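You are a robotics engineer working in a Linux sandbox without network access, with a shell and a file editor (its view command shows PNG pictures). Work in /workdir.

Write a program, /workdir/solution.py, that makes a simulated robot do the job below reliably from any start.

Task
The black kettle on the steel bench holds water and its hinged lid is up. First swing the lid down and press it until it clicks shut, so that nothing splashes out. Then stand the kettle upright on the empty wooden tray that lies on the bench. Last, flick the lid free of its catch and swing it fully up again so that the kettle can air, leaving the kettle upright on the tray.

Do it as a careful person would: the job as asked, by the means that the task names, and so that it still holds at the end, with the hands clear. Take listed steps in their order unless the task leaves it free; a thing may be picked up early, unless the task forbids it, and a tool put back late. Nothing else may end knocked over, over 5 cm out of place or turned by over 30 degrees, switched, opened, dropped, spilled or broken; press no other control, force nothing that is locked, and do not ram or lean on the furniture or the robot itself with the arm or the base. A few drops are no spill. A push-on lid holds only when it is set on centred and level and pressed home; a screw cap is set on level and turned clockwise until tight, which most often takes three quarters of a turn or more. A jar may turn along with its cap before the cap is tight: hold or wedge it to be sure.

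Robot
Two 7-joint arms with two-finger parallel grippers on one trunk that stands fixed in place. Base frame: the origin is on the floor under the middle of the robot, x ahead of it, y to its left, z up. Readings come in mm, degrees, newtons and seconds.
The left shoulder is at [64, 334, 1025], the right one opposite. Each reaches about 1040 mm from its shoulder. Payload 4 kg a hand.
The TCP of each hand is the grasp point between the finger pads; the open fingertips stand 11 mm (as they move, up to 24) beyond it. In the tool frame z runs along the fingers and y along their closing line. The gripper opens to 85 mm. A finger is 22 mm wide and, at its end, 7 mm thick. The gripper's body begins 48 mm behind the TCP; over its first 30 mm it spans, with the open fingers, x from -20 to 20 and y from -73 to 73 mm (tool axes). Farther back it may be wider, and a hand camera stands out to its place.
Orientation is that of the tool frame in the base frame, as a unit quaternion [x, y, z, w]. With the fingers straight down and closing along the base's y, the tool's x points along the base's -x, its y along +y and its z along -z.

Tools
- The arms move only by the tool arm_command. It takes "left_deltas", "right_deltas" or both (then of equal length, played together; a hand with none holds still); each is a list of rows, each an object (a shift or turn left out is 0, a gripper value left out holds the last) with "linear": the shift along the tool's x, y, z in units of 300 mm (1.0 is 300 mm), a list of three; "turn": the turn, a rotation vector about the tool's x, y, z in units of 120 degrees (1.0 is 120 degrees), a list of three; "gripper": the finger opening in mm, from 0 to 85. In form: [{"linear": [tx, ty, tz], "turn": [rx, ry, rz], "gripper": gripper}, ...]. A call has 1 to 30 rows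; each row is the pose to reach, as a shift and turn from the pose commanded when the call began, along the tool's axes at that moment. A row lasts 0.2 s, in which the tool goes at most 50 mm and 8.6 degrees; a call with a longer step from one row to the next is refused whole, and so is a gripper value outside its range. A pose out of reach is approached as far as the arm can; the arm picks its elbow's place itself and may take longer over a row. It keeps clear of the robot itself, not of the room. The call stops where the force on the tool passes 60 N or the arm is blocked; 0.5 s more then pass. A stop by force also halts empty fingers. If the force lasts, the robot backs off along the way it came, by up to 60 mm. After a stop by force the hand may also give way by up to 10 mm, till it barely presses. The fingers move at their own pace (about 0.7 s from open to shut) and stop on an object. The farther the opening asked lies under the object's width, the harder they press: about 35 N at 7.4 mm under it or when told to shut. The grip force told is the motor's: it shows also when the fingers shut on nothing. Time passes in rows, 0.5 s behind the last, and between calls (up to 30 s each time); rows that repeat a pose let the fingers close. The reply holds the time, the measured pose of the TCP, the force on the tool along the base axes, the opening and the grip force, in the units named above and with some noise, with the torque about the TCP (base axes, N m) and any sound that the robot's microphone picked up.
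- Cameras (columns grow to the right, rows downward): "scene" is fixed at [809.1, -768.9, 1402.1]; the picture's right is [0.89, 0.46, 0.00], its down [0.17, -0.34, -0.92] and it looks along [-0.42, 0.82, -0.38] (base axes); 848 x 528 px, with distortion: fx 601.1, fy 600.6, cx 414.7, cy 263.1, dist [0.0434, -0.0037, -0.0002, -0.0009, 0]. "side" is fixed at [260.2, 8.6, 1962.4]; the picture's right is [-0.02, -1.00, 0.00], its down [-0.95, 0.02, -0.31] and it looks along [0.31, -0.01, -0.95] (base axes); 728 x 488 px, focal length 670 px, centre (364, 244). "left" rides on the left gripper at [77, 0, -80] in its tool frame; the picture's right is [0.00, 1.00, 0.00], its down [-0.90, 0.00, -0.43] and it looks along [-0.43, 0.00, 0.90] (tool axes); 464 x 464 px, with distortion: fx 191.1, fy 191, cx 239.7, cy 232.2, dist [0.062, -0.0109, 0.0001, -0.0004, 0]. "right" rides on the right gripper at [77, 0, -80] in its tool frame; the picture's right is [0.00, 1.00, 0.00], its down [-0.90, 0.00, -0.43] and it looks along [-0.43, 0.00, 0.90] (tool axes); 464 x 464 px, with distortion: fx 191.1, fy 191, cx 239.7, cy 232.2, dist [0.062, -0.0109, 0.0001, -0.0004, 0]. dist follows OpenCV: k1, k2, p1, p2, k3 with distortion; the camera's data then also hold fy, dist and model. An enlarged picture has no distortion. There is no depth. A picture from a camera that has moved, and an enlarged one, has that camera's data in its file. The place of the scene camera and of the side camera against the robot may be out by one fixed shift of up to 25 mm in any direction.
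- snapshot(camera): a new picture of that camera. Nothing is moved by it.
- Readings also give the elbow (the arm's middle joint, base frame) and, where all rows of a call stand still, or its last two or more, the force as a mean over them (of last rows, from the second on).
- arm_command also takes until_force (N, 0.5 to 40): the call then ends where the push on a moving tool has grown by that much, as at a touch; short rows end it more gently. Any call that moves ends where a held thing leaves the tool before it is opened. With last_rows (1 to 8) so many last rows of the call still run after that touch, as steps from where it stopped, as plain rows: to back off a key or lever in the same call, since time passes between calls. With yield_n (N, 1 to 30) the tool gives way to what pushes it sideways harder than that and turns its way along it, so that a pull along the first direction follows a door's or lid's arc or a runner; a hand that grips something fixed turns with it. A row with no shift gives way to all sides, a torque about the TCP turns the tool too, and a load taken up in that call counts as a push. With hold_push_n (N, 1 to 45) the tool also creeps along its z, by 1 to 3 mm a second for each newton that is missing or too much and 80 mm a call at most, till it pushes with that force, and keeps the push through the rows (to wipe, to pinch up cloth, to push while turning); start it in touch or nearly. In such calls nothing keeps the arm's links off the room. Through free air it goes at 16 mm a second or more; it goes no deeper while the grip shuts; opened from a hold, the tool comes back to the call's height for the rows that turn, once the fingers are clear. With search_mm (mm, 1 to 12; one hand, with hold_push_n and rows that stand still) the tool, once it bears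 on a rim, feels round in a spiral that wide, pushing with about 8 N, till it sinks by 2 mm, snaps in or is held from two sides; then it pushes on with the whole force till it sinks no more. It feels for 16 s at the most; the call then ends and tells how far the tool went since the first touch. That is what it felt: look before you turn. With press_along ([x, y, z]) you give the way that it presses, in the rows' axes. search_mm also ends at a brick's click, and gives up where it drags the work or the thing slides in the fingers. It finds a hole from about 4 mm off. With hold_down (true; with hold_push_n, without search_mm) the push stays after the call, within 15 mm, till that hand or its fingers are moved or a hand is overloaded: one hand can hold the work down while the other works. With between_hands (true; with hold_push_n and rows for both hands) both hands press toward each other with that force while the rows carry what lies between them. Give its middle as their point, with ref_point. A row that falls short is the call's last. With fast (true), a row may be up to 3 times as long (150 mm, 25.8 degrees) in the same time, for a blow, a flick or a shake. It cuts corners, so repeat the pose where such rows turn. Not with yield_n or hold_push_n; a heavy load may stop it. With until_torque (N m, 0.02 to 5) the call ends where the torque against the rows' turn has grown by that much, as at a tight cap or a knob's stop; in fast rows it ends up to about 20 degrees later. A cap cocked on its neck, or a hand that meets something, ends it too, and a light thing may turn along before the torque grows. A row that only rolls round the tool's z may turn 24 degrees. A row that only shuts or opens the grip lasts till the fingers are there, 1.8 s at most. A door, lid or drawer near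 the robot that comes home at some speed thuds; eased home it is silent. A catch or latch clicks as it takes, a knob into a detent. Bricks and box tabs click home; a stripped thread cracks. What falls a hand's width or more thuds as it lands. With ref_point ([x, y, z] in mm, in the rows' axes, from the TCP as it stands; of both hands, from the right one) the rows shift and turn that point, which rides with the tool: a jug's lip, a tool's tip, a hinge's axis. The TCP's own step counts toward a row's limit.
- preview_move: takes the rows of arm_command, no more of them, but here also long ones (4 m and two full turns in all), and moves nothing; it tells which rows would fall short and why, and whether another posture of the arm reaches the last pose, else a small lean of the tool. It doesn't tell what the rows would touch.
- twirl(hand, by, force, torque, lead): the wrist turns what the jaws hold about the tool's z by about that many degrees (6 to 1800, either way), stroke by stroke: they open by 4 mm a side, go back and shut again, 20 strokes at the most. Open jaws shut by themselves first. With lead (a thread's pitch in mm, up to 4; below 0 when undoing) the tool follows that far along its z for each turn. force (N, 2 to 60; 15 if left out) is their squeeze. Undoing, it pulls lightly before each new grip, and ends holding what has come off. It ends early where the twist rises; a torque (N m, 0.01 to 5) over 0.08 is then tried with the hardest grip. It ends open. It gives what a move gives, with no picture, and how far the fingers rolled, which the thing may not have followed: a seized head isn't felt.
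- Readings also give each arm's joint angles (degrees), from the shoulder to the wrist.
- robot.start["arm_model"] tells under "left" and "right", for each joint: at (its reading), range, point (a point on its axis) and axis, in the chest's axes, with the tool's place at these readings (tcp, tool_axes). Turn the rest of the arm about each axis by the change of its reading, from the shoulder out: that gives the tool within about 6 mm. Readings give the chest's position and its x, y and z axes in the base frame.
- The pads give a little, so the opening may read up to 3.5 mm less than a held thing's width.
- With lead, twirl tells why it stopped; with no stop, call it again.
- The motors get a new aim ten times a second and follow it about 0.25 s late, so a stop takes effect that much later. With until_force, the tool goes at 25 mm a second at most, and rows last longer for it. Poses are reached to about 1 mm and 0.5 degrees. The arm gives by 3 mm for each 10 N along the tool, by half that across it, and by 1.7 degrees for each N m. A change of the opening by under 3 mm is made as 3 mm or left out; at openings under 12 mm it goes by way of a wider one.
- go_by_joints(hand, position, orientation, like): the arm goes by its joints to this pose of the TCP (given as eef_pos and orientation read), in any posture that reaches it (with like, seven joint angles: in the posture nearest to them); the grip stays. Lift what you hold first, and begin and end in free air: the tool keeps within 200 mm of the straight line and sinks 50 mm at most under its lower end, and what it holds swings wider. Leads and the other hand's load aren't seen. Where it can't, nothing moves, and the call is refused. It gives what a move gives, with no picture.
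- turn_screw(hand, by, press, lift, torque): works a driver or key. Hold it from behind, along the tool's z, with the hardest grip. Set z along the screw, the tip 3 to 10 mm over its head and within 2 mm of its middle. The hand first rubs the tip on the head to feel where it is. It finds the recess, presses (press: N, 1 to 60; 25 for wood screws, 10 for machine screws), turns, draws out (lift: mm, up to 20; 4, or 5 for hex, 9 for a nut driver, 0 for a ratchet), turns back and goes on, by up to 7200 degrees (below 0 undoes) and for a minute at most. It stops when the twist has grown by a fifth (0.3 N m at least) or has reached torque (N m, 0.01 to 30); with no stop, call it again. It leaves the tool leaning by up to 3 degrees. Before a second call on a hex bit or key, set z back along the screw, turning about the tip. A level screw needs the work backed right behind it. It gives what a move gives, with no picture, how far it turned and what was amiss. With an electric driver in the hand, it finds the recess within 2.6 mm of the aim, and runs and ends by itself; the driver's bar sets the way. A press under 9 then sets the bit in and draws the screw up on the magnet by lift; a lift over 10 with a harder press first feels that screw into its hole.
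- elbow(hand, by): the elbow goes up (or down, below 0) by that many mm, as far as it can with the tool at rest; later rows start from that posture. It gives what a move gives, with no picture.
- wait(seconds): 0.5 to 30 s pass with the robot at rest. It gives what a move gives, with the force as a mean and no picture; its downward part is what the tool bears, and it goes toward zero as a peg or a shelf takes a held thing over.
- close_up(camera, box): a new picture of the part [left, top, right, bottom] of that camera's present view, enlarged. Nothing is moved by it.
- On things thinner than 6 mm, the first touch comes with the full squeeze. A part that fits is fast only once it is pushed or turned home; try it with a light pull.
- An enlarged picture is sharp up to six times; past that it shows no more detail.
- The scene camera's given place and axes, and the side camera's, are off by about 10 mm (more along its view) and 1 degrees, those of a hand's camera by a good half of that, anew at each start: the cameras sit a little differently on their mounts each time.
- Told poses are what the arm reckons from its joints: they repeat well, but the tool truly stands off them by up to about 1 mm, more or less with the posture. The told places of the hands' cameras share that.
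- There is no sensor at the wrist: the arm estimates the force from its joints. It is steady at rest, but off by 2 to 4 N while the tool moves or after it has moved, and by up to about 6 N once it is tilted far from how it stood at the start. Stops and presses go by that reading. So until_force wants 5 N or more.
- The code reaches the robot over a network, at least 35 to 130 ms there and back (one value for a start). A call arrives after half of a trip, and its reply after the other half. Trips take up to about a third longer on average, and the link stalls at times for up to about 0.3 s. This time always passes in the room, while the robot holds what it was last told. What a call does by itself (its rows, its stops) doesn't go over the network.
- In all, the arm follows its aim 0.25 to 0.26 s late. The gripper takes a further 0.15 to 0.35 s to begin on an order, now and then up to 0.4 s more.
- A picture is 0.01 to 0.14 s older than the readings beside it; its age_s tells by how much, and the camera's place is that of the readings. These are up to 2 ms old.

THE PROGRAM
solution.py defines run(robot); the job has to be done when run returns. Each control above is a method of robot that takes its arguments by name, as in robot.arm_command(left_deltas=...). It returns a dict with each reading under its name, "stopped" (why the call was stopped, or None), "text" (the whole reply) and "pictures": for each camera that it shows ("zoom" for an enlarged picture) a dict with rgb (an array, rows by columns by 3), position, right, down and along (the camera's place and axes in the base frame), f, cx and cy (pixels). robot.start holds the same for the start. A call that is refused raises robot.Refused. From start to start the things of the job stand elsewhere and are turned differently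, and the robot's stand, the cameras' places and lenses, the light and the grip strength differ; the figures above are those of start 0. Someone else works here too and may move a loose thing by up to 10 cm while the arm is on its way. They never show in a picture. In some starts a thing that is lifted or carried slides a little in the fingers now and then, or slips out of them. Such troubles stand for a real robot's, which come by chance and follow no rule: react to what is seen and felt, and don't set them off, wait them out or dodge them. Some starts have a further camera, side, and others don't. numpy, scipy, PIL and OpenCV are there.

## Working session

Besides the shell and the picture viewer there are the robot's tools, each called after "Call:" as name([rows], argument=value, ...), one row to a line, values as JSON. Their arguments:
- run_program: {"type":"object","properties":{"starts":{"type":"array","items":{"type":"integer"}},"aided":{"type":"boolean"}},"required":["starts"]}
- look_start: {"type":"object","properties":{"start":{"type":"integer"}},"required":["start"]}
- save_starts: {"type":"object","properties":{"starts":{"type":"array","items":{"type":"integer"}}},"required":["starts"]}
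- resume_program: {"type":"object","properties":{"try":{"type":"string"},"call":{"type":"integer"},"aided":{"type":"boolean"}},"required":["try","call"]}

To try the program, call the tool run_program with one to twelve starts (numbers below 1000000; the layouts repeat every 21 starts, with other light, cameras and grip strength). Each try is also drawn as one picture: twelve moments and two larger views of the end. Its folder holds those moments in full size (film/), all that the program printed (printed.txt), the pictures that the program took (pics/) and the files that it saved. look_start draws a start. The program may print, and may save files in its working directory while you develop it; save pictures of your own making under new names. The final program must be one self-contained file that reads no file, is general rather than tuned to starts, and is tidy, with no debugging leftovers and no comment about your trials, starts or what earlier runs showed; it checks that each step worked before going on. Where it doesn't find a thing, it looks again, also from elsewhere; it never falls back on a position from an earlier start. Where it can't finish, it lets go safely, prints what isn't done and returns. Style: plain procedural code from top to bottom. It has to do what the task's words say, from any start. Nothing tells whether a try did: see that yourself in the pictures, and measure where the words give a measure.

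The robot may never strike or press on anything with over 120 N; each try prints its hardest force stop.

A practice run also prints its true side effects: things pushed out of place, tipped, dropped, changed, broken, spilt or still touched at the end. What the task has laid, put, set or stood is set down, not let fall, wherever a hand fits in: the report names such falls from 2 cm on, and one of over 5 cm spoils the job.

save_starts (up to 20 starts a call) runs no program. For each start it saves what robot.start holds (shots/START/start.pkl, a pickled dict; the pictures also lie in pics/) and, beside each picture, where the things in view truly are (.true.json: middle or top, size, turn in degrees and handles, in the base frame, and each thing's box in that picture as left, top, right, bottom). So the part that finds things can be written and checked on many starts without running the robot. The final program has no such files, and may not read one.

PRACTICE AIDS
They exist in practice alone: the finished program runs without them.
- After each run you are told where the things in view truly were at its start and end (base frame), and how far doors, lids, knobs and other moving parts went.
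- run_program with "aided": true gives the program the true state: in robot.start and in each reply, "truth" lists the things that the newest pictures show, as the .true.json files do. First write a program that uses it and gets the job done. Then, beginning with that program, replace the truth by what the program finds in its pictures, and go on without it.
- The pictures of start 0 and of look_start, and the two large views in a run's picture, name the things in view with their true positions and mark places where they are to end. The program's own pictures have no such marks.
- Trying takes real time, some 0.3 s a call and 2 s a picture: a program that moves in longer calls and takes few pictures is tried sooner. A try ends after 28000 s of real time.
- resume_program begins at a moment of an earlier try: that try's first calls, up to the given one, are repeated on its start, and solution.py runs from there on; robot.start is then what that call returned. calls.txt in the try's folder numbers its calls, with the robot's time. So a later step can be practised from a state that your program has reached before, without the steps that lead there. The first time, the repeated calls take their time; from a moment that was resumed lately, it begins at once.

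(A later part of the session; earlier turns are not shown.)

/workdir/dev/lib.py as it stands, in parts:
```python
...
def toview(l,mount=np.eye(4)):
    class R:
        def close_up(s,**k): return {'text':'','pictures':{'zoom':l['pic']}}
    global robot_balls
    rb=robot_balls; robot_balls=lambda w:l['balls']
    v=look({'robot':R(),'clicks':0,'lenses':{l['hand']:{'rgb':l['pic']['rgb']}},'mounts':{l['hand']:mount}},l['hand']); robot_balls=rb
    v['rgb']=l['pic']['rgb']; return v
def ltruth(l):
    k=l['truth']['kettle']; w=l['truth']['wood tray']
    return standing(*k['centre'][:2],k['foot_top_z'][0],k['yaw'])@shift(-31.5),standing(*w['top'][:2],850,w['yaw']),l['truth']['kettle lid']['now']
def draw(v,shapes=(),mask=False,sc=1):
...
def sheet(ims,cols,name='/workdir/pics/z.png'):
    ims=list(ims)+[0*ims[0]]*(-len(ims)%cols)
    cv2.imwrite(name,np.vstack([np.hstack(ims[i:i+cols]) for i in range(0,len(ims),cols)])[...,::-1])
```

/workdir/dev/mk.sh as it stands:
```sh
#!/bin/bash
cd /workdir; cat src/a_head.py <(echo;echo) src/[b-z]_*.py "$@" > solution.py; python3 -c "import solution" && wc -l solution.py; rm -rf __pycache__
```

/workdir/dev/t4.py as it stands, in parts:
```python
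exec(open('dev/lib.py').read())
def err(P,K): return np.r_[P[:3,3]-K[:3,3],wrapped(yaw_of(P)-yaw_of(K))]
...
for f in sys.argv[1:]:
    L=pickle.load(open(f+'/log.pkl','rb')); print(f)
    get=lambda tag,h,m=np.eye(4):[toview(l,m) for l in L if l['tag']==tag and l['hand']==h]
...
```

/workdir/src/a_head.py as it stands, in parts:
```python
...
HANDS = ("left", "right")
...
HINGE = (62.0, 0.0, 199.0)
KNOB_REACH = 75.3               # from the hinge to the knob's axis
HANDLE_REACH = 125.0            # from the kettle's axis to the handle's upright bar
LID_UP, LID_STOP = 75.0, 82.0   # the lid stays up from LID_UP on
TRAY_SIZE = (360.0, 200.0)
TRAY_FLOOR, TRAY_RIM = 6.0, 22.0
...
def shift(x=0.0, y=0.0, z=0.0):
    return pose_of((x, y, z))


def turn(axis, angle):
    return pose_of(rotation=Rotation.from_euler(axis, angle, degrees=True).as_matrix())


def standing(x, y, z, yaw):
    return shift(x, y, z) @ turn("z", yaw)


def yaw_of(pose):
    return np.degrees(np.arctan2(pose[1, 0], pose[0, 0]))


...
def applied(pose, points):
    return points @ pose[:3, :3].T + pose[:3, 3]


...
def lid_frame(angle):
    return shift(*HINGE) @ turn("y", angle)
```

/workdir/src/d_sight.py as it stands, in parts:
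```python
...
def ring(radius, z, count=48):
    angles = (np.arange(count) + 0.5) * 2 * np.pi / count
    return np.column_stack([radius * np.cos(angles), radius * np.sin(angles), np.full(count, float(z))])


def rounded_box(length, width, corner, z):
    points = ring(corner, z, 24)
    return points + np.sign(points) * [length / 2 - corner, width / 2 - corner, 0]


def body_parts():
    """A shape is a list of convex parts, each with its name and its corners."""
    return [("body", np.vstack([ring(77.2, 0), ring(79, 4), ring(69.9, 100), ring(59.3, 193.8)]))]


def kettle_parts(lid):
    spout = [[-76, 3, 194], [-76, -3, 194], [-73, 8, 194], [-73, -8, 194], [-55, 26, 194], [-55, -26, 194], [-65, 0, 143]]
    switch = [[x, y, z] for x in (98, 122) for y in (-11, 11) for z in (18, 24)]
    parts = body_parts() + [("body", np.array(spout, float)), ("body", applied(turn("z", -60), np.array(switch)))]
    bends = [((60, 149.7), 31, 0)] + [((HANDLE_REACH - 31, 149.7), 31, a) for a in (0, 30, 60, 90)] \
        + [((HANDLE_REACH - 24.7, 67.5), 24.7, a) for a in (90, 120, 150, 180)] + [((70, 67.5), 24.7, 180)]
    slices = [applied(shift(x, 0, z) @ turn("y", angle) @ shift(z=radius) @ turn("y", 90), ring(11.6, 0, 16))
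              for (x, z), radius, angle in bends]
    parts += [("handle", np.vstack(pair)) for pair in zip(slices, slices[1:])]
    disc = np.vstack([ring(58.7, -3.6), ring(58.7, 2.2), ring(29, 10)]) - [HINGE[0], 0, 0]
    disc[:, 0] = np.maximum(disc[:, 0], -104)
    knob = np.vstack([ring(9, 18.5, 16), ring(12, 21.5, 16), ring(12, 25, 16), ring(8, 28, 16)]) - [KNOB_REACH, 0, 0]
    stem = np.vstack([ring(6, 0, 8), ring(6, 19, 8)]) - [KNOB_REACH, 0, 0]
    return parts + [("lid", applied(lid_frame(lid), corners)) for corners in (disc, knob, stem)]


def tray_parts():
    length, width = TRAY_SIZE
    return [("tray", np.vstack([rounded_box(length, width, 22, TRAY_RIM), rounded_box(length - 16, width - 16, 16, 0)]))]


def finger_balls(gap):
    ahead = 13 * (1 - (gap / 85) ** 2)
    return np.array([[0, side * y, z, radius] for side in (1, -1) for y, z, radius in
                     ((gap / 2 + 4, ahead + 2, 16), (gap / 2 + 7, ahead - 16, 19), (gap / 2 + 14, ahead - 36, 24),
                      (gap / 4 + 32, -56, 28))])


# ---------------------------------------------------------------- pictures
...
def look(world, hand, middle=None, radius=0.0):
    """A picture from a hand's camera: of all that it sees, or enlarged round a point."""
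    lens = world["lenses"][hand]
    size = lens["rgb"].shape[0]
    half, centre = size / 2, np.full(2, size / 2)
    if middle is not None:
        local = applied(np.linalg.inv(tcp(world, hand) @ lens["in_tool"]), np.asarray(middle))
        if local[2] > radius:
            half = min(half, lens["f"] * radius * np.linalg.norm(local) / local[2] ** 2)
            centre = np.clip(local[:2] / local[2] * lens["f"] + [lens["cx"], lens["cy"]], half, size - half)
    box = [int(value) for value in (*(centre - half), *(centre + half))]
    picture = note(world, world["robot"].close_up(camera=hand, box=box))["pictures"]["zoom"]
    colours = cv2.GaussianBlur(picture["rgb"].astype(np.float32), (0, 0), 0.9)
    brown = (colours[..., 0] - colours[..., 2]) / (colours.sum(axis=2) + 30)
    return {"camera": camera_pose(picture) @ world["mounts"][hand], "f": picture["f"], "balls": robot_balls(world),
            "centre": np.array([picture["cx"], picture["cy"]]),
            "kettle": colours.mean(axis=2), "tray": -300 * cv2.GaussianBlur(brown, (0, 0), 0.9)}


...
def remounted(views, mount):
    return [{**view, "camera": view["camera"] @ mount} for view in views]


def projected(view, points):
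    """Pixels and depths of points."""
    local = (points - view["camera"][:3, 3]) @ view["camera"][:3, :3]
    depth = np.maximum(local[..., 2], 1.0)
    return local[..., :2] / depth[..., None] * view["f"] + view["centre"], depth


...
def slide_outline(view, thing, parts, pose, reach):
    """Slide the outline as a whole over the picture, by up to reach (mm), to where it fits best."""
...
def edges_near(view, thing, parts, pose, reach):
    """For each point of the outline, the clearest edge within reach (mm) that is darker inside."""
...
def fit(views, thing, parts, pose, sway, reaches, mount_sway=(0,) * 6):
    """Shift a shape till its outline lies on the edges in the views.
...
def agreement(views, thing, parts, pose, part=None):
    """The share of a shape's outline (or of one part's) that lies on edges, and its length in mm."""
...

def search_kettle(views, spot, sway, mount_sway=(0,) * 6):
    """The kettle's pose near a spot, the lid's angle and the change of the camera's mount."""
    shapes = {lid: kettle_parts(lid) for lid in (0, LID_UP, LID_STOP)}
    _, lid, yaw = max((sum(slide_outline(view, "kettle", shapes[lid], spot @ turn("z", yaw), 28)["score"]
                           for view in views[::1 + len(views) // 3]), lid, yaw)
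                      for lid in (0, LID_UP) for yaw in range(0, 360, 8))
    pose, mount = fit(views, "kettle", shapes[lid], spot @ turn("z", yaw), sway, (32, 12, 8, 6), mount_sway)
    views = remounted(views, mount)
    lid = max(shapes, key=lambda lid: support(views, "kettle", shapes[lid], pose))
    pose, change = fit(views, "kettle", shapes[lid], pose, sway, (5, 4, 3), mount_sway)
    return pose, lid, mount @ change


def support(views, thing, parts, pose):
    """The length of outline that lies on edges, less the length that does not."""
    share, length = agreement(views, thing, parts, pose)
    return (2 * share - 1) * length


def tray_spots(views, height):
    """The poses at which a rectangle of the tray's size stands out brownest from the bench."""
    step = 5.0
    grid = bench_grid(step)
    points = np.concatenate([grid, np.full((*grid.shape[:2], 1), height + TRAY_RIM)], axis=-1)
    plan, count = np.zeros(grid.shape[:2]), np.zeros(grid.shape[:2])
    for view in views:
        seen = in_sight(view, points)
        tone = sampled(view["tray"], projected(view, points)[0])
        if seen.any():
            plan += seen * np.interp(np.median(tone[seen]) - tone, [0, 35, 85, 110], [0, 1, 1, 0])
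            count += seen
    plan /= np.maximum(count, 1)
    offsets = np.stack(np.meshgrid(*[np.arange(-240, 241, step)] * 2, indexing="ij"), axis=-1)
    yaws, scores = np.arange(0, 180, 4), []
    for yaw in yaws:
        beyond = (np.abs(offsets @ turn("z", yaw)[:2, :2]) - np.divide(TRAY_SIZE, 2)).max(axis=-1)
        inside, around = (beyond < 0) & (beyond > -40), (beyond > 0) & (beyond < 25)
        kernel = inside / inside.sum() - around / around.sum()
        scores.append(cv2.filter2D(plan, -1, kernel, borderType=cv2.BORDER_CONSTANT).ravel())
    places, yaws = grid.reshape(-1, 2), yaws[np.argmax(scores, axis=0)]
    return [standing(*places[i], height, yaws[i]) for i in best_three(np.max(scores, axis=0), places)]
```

```bash
cd /workdir; python3 - <<'E'
p='src/d_sight.py'; s=open(p).read()
a=s.index("def body_parts"); b=s.index("def tray_parts")
s=s[:a]+'''def kettle_parts(lid):
    """A shape is a list of convex parts, each with its name and its corners."""
    body = np.vstack([ring(77.2, 0), ring(78.5, 2.5), ring(69.6, 100), ring(58.2, 193)])
    spout = np.array([[x, side * y, z] for side in (1, -1)
                      for x, y, z in ((-77, 3, 193), (-74, 8, 193), (-55, 26, 193), (-64, 0, 145))])
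    switch = applied(turn("z", -60), np.array([[x, y, z] for x in (98, 122) for y in (-11, 11) for z in (18, 24)]))
    slices = [applied(shift(x, 0, z) @ turn("y", 90 + bend), ring(11.3, 0, 16)) for x, z, bend in (
        (60, 175.5, 0), (92.6, 179, 0), (108.4, 174.8, 30), (120, 163.3, 60), (124.1, 147.5, 90),
        (124.1, 66.8, 90), (120.6, 54, 120), (111.2, 44.5, 150), (98.3, 41, 180), (70, 34.6, 180))]
    disc = np.vstack([np.maximum(ring(radius, z) - [60, 0, 0], [-cut, -radius, z]) for radius, z, cut in (
        (52.4, -7.6, 96.3), (58.5, -1.6, 102.6), (58.5, 1.2, 102.6), (29, 7.5, 102.6))])
    knob = np.vstack([ring(9, 17.6, 16), ring(12, 20.6, 16), ring(12, 24.2, 16), ring(8, 27.2, 16)]) - [KNOB_REACH, 0, 0]
    stem = np.vstack([ring(5, 0, 8), ring(5, 18, 8)]) - [KNOB_REACH, 0, 0]
    return ([("body", corners) for corners in (body, spout, switch)]
            + [("handle", np.vstack(pair)) for pair in zip(slices, slices[1:])]
            + [("lid", applied(lid_frame(lid), corners)) for corners in (disc, knob, stem)])


'''+s[b:]
a=s.index("def search_kettle"); b=s.index("def support")
s=s[:a]+'''def search_kettle(views, spot, sway, mount_sway=(0,) * 6):
    """The kettle's pose near a spot, the lid's angle and the change of the camera's mount."""
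    found = []
    for lid in (0, LID_UP):
        parts = kettle_parts(lid)
        pose = max((spot @ turn("z", yaw) for yaw in range(0, 360, 8)), key=lambda pose: sum(
            slide_outline(view, "kettle", parts, pose, 28)["score"] for view in views[::1 + len(views) // 3]))
        pose, mount = fit(views, "kettle", parts, pose, sway, (32, 12, 8, 6, 4), mount_sway)
        found.append((support(remounted(views, mount), "kettle", parts, pose), pose, mount))
    _, pose, mount = max(found, key=lambda one: one[0])
    lid = lid_angle(remounted(views, mount), pose)
    pose, change = fit(remounted(views, mount), "kettle", kettle_parts(lid), pose, sway, (6, 4, 3), mount_sway)
    return pose, lid, mount @ change


def lid_angle(views, pose):
    """In which of its resting places the lid is."""
    return max((0, LID_UP, LID_STOP), key=lambda lid: support(views, "kettle", kettle_parts(lid), pose))


'''+s[b:]
open(p,'w').write(s)
p='src/a_head.py'; s=open(p).read()
s=s.replace("KNOB_REACH = 75.3 ","KNOB_REACH = 74.0 ").replace("HANDLE_REACH = 125.0","HANDLE_REACH = 124.5")
open(p,'w').write(s)
E
python3 dev/t4.py runs/010_start12 runs/011_* | grep -v spots | cut -c1-130
cat > dev/t5.py <<'E'
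exec(open('dev/lib.py').read())
S=[]
for f in sys.argv[1:]:
    L=pickle.load(open(f+'/log.pkl','rb')); M=pickle.load(open(f+'/M.pkl','rb'))
    l=[l for l in L if l['tag']=='restt' and l['hand']=='left'][0]; S.append((toview(l,M['left']),ltruth(l)[1]))
def cost(g):
    parts=[('tray',np.vstack([rounded_box(g[0],g[1],g[2],g[3]),rounded_box(g[0]-g[4],g[1]-g[4],g[5],0)]))]; c=[];E=[]
    for v,T in S:
        P,_=fit([v],'tray',parts,T,(5,5,0,0,0,1),(6,4,3)); e=edges_near(v,'tray',parts,P,5); c.append(np.minimum(np.abs(e['off']),2).mean()); E.append(P[:2,3]-T[:2,3])
    return np.mean(c),np.mean(E,0),np.std(E,0)
g=np.array([360,200,22,22,16,16.]); best=cost(g); print(best)
for st in (4,2,1):
  for rep in range(2):
    for i in (0,1,2,4,5):
        for d in (-st,st):
            h=g.copy(); h[i]+=d; c=cost(h)
            if c[0]<best[0]: g,best=h,c
print(g,best)
E
python3 dev/t5.py runs/010_start12 runs/011_*
```

```text
runs/010_start12
   left [-1.2 -0.2 -0.3 -0.2] 75.0 mount [ 0.5 -4.3  9. ] [-2.3 -0.2  5.2] [93, 95, 94, 92] [0.99, 846.0] 2.3
   right [-2.9  0.6  0.8 -0.1] 75.0 mount [ 4.9 -7.3 -8.9] [ 4.9  4.5 -3.3] [88, 88, 89, 90] [0.94, 2055.0] 2.3
   rest ll [-0.7 -1.3  0.   0. ] 75.0 [0.88, 930.0, 0.0, 0.0] tray [-0.7 -0.7  0.   0.2] [0.93, 1014.0]
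   rest rr [-3.5  1.4  0.  -0.9] 75.0 [0.91, 864.0, 1.0, 18.0] tray [-5.6  0.5  0.  -0.1] [0.64, 951.0]
   rest lr [-1.8  1.6  0.  -0.5] 75.0 [0.86, 1794.0, 0.71, 21.0] tray [-2.7  0.4  0.  -0.2] [0.66, 1968.0]
runs/011_start0
   left [0.8 2.2 0.7 0.5] 75.0 mount [-4.2 -2.  -0.9] [-2.7 -0.6  0.6] [85, 87, 88, 87] [0.94, 1815.0] 2.4
   right [-0.2  1.2  0.6 -0. ] 75.0 mount [ 2.5  2.5 -7.3] [-4.6 -1.2  5.5] [92, 91, 88, 89] [0.93, 630.0] 2.4
   rest ll [ 1.7 -0.7  0.   0. ] 75.0 [0.9, 1260.0, 0.97, 336.0] tray [0.2 4.  0.  0.5] [1.0, 969.0]
   rest rr [-0.5  2.8  0.  -0.1] 75.0 [0.84, 1044.0, 0.13, 45.0] tray [-2.5  4.7  0.   0.5] [0.97, 849.0]
   rest lr [ 0.6  2.7  0.  -0. ] 75.0 [0.84, 2298.0, 0.85, 378.0] tray [-1.1  4.1  0.   0.5] [0.86, 1818.0]
runs/011_start1
   left [ 1.   1.1 -0.2 -0.6] 75.0 mount [ 1.9  2.8 10.2] [ 4.  -1.3 -5.8] [84, 82, 85, 87] [0.96, 1524.0] 2.3
   right [-0.4  0.5  0.6 -0.7] 75.0 mount [-4.3 -1.   1.1] [-3.1 -4.4  1.8] [87, 87, 85, 87] [0.96, 1434.0] 2.3
   rest ll [ 1.6  0.7  0.  -1.8] 75.0 [0.86, 1131.0, 0.91, 66.0] tray [0.1 2.7 0.  0.3] [1.0, 978.0]
   rest rr [-0.7  0.1  0.  -0.8] 75.0 [0.9, 924.0, 0.5, 18.0] tray [-2.  -5.8  0.   0.4] [0.71, 843.0]
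   rest lr [ 1.2  0.6  0.  -0.5] 75.0 [0.83, 1983.0, 0.5, 18.0] tray [-0.3  2.7  0.   0.3] [0.78, 1818.0]
runs/011_start11
   left [ 0.7  1.3 -1.4  0.1] 75.0 mount [ 3.7 -1.3  2.7] [-5.2 -2.5 -3.5] [85, 82, 88, 88] [0.96, 531.0] 2.3
   right [ 1.6 -0.8  0.3  0.1] 75.0 mount [-2.5  0.3  0.7] [-3.2  3.1  5. ] [84, 88, 81, 77] [0.88, 375.0] 2.3
   rest ll [ 1.   6.6  0.  -0.5] 75.0 [0.91, 1602.0, 0.95, 528.0] tray [ 0.1 -0.1  0.   0.2] [0.61, 831.0]
   rest rr [0.3 1.4 0.  0. ] 75.0 [0.88, 1398.0, 0.94, 462.0] tray [0.2 4.9 0.  0.6] [0.99, 750.0]
   rest lr [ 1.2  3.1  0.  -0.6] 75.0 [0.85, 3009.0, 0.84, 999.0] tray [0.3 4.9 0.  1. ] [0.71, 1584.0]
runs/011_start15
   left [-0.9  1.2  1.1 -0.6] 75.0 mount [-1.  -2.2  2.1] [-5.8  3.5  3. ] [82, 82, 84, 85] [0.9, 1848.0] 2.3
   right [-0.2  0.5  1.6  0.1] 75.0 mount [-2.3 -2.9  5.8] [3.6 2.4 4.4] [93, 90, 89, 90] [0.96, 882.0] 2.4
   rest ll [-1.6 -0.1  0.  -0.2] 75.0 [0.87, 1512.0, 0.93, 516.0] tray [-2.8  2.9  0.  -0.1] [1.0, 969.0]
   rest rr [0.  2.6 0.  0.3] 75.0 [0.93, 1311.0, 0.95, 465.0] tray [-1.  -0.5  0.  -0.1] [0.73, 855.0]
   rest lr [-1.1  1.   0.  -0.3] 75.0 [0.86, 2832.0, 0.89, 990.0] tray [-2.3  2.6  0.  -0.1] [0.84, 1824.0]
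runs/011_start18
   left [ 0.1 -0.5  0.3  0.1] 75.0 mount [-3.3  5.1  6. ] [-7.6  2.3  4.8] [91, 91, 92, 91] [0.94, 1971.0] 2.3
   right [ 2.3 -2.1  1.2 -0.3] 75.0 mount [-3.8  3.  -7.2] [ 0.2 -1.9 -0.2] [91, 93, 81, 84] [0.94, 1212.0] 2.4
   rest ll [-0.9 -1.3  0.   0.1] 75.0 [0.89, 1695.0, 0.93, 528.0] tray [-2.1  0.6  0.  -0.6] [1.0, 873.0]
   rest rr [ 5.   0.3  0.  -0.3] 75.0 [0.91, 942.0, 0.92, 108.0] tray [ 5.   5.3  0.  -0.6] [0.99, 807.0]
   rest lr [ 0.1 -2.7  0.  -0.5] 75.0 [0.74, 2625.0, 0.83, 633.0] tray [-0.9  4.1  0.  -0.4] [0.61, 1674.0]
runs/011_start3
   left [-1.9  1.9  0.7  0.1] 75.0 mount [ 0.   3.4 -0.5] [ 0.3 -1.5 -5.3] [87, 85, 87, 87] [0.95, 2010.0] 2.3
   right [ 1.1  0.2 -0.5 -0.2] 75.0 mount [ 4.  -1.5  7.4] [-8.6 -6.5 -0.2] [70, 75, 76, 76] [0.79, 768.0] 2.4
   rest ll [-3.5  0.8  0.  -0.1] 75.0 [0.86, 1668.0, 0.91, 540.0] tray [-4.6 -4.1  0.   0.1] [0.62, 765.0]
   rest rr [-0.5  2.7  0.   0.4] 75.0 [0.85, 960.0, 0.93, 225.0] tray [-23.3   0.9   0.    0.1] [0.44, 720.0]
   rest lr [-3.1  0.5  0.  -0.2] 75.0 [0.75, 2631.0, 0.77, 771.0] tray [-4.6  0.9  0.   0.2] [0.43, 1530.0]
runs/011_start6
   left [ 0.7 -0.2 -1.3  0.5] 75.0 mount [0.8 1.5 4.3] [0.7 0.2 3.2] [89, 82, 84, 84] [0.25, 192.0] 2.5
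   right [ 1.  -0.7  0.2  0.3] 75.0 mount [  6.  -12.  -12.4] [ 5.  -5.4 -5.3] [89, 89, 87, 86] [0.96, 1953.0] 2.4
   rest ll [ 1.3 -0.8  0.   0.2] 75.0 [0.85, 1179.0, 0.96, 228.0] tray [ 0.8  2.4  0.  -0.3] [1.0, 1020.0]
   rest rr [-0.2 -0.3  0.   0.1] 75.0 [0.92, 1314.0, 0.97, 450.0] tray [-2.  -2.1  0.  -0.5] [0.62, 975.0]
   rest lr [0.7 0.1 0.  0.2] 75.0 [0.88, 2499.0, 0.93, 687.0] tray [ 0.2  2.5  0.  -0.3] [0.78, 1995.0]
runs/011_start8
   left [-1.5 -1.1 -1.  -0.3] 75.0 mount [0.8 1.3 3.2] [-0.9 -7.  -0.2] [92, 86, 84, 87] [0.97, 1107.0] 2.4
   right [-0.1 -0.2  0.2 -0.2] 75.0 mount [-2.8 -1.3 -1.1] [ 7.7 -4.   1.2] [88, 85, 90, 87] [0.83, 207.0] 2.3
   rest ll [-0.5 -0.5  0.  -0.3] 75.0 [0.88, 1602.0, 0.97, 531.0] tray [-2.1  0.9  0.   0.3] [0.9, 873.0]
   rest rr [-0.9  0.3  0.  -0.5] 75.0 [0.88, 1458.0, 0.94, 474.0] tray [-0.3 -3.9  0.   0.3] [0.77, 765.0]
   rest lr [-0.7  0.2  0.  -0.4] 75.0 [0.88, 3093.0, 0.95, 1023.0] tray [-1.3  0.4  0.   0.5] [0.75, 1647.0]
(np.float64(0.7801146776848458), array([-1.2,  1.1]), array([1.6, 1.9]))
[358. 199.  20.  22.  30.   5.] (np.float64(0.44064225315604794), array([-1. ,  3.2]), array([1.6, 1.5]))
```

```bash
cd /workdir; cat > dev/t3.py <<'E'
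exec(open('dev/lib.py').read())
ims=[]
for f,h in (('runs/011_start0','left'),('runs/011_start11','left'),('runs/011_start1','right')):
    L=pickle.load(open(f+'/log.pkl','rb')); M=pickle.load(open(f+'/M.pkl','rb'))
    l=[l for l in L if l['tag']=='restt' and l['hand']==h][0]; v=toview(l,M[h]); T=ltruth(l)[1]
    a=draw(v); c=cv2.GaussianBlur(v['rgb'].astype(np.float32),(0,0),1.2)
    b=np.clip(-v['tray']*3+60,0,255).astype(np.uint8)[...,None].repeat(3,2); d=np.clip((c[...,0]-c[...,2])*3+60,0,255).astype(np.uint8)[...,None].repeat(3,2)
    for z,ins,col in ((22,0,(255,0,0)),(0,0,(0,255,255))):
        for q in projected(v,applied(T,rounded_box(360-ins,200-ins,20,z)))[0]:
            for im in (a,b,d): cv2.circle(im,(int(q[0]+.5),int(q[1]+.5)),0,col,-1)
    ims+=[a,b,d]
sheet(ims,3)
E
python3 dev/t3.py
```

```text
(no output)
```

View /workdir/pics/z.png

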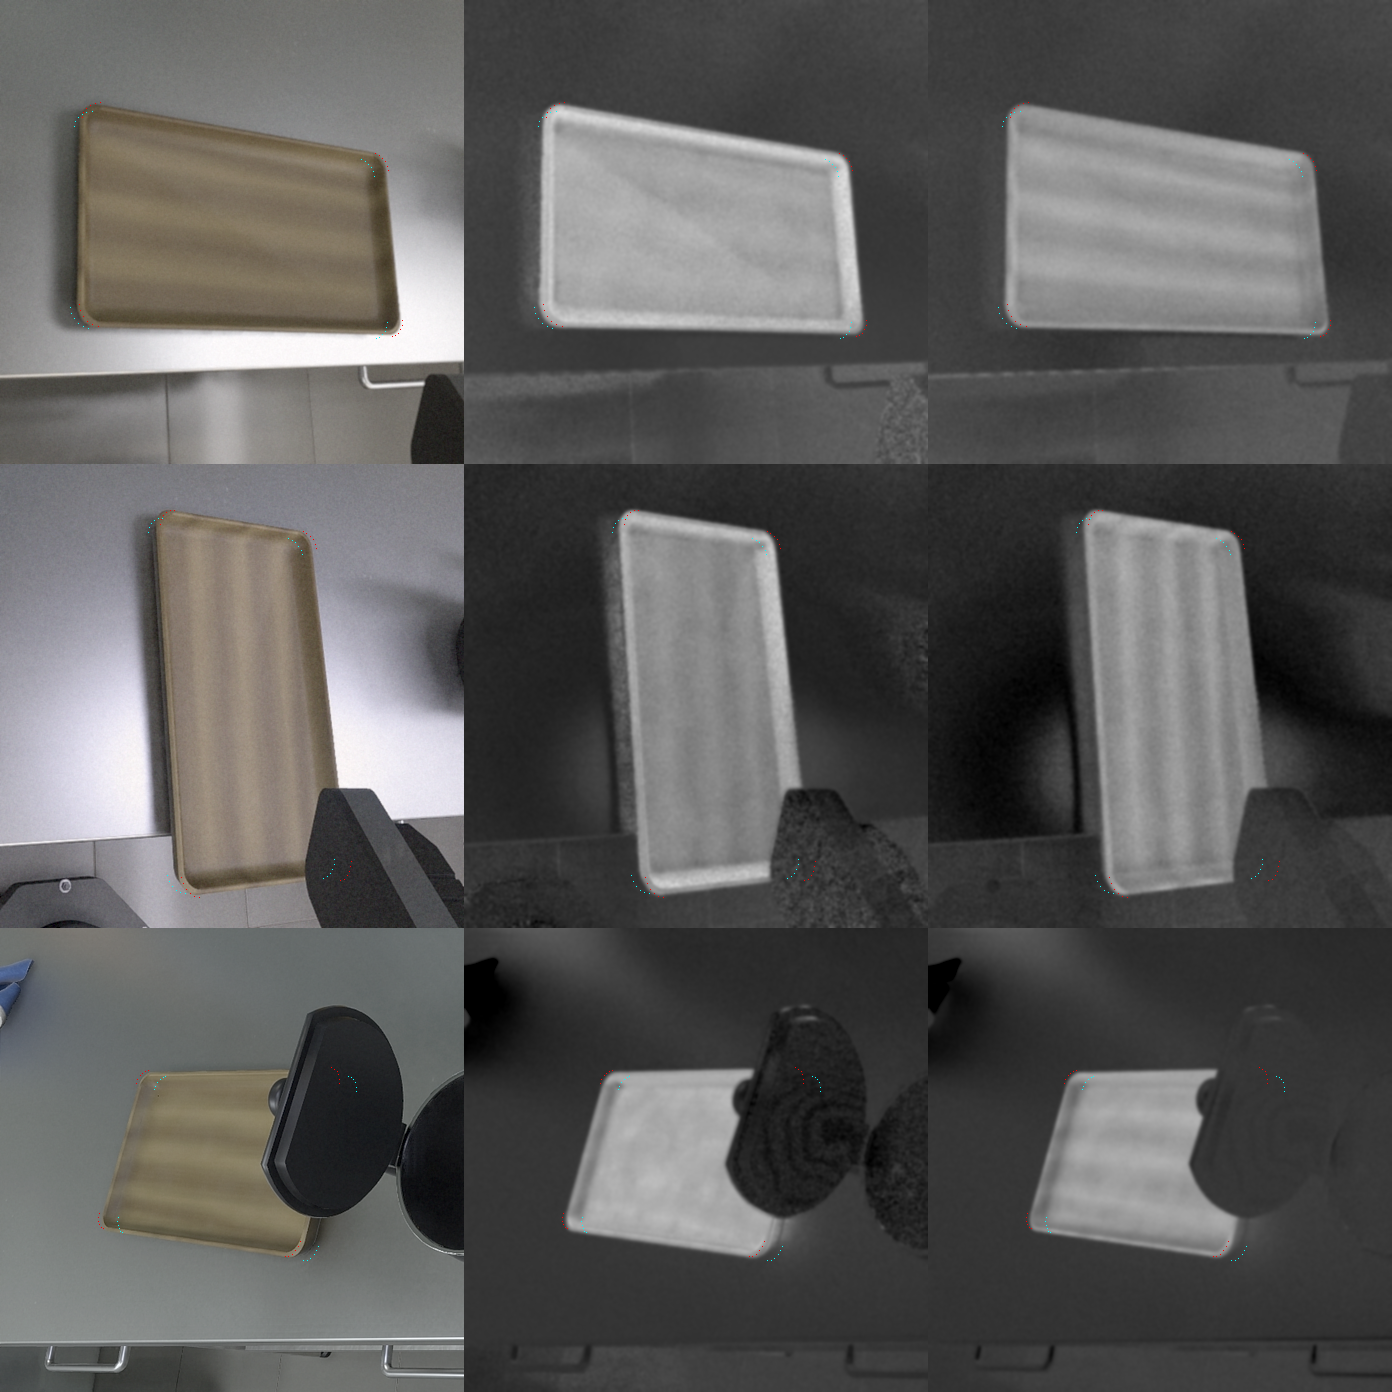

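```bash
cd /workdir; python3 - <<'E'
p='src/d_sight.py'; s=open(p).read()
s=s.replace('''    brown = (colours[..., 0] - colours[..., 2]) / (colours.sum(axis=2) + 30)
''','''    brown = (colours[..., 0] - colours[..., 2]) * 100 / (np.median(colours) + 1)
''').replace('"tray": -300 * cv2.GaussianBlur(brown, (0, 0), 0.9)}','"tray": -brown}').replace("[0, 35, 85, 110]","[0, 25, 90, 130]")
a=s.index("def rounded_box"); b=s.index("def kettle_parts")
s=s[:a]+s[b:]
a=s.index("def tray_parts"); b=s.index("def finger_balls")
s=s[:a]+'''def tray_parts():
    corners = ring(20, TRAY_RIM, 24)
    return [("rim", corners + np.sign(corners) * [TRAY_SIZE[0] / 2 - 20, TRAY_SIZE[1] / 2 - 20, 0])]


def kettle_balls(kettle, lid):
    balls = np.array([[0, 0, 35, 90], [0, 0, 105, 80], [0, 0, 170, 76], [108, 0, 65, 45], [108, 0, 150, 45],
                      [*applied(lid_frame(lid), np.array([-60, 0, 0])), 68]], float)
    return np.column_stack([applied(kettle, balls[:, :3]), balls[:, 3]])


'''+s[b:]
open(p,'w').write(s)
E
cat > dev/t5.py <<'E'
exec(open('dev/lib.py').read())
def err(P,K): return np.r_[P[:2,3]-K[:2,3],(yaw_of(P)-yaw_of(K)+90)%180-90]
for f in sys.argv[1:]:
    L=pickle.load(open(f+'/log.pkl','rb')); M=pickle.load(open(f+'/M.pkl','rb')); out=f[-7:]
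    for h in HANDS:
        l=[l for l in L if l['tag']=='restt' and l['hand']==h][0]; v=toview(l,M[h]); K,T,lid=ltruth(l); v['balls']=np.vstack([v['balls'],kettle_balls(K,lid)])
        P,_=fit([v],'tray',tray_parts(),T@standing(12,-9,0,2),(30,30,0,0,0,10),(24,8,5,3)); out+=f" {err(P,T)} {np.round(agreement([v],'tray',tray_parts(),P),2).tolist()}"
        l=[l for l in L if l['tag']=='whole' and l['hand']==h][0]; v=toview(l,M[h]); v['balls']=np.vstack([v['balls'],kettle_balls(K,lid)])
        out+=f" {[round(np.linalg.norm(s[:3,3]-T[:3,3])) for s in tray_spots([v],850)]} |"
    print(out)
E
python3 dev/t5.py runs/010_start12 runs/011_*
```

```text
start12 [-1.1  0.5 -0. ] [1.0, 1005.0] [4, 749, 68] | [-5.1 -1.5 -0.2] [1.0, 924.0] [4, 873, 806] |
_start0 [0.2 2.6 0.5] [1.0, 972.0] [7, 77, 63] | [-2.8  0.5  0.5] [1.0, 828.0] [2, 873, 68] |
_start1 [-0.2  2.2  0.5] [1.0, 966.0] [6, 65, 76] | [-1.9 -5.8  0.5] [1.0, 507.0] [5, 805, 739] |
start11 [0.  4.8 0.4] [0.92, 822.0] [10, 74, 711] | [-0.4  2.6  0.2] [1.0, 648.0] [830, 13, 771] |
start15 [-2.7  2.2 -0.1] [1.0, 963.0] [4, 74, 66] | [-0.9 -1.3 -0. ] [1.0, 189.0] [826, 761, 892] |
start18 [-1.5  1.3 -0.6] [1.0, 870.0] [3, 74, 68] | [ 3.9  1.3 -0.6] [1.0, 801.0] [4, 798, 71] |
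_start3 [-4.7  3.6 -0. ] [1.0, 756.0] [5, 631, 100] | [-12.    0.1  -0.1] [1.0, 333.0] [744, 121, 686] |
_start6 [ 0.8  1.6 -0.3] [1.0, 1023.0] [4, 777, 73] | [-2.3 -3.3 -0.2] [0.98, 669.0] [947, 6, 885] |
_start8 [-2.1  0.1  0.3] [0.96, 876.0] [5, 769, 76] | [-0.3 -3.7  0.3] [0.98, 489.0] [933, 4, 873] |
```

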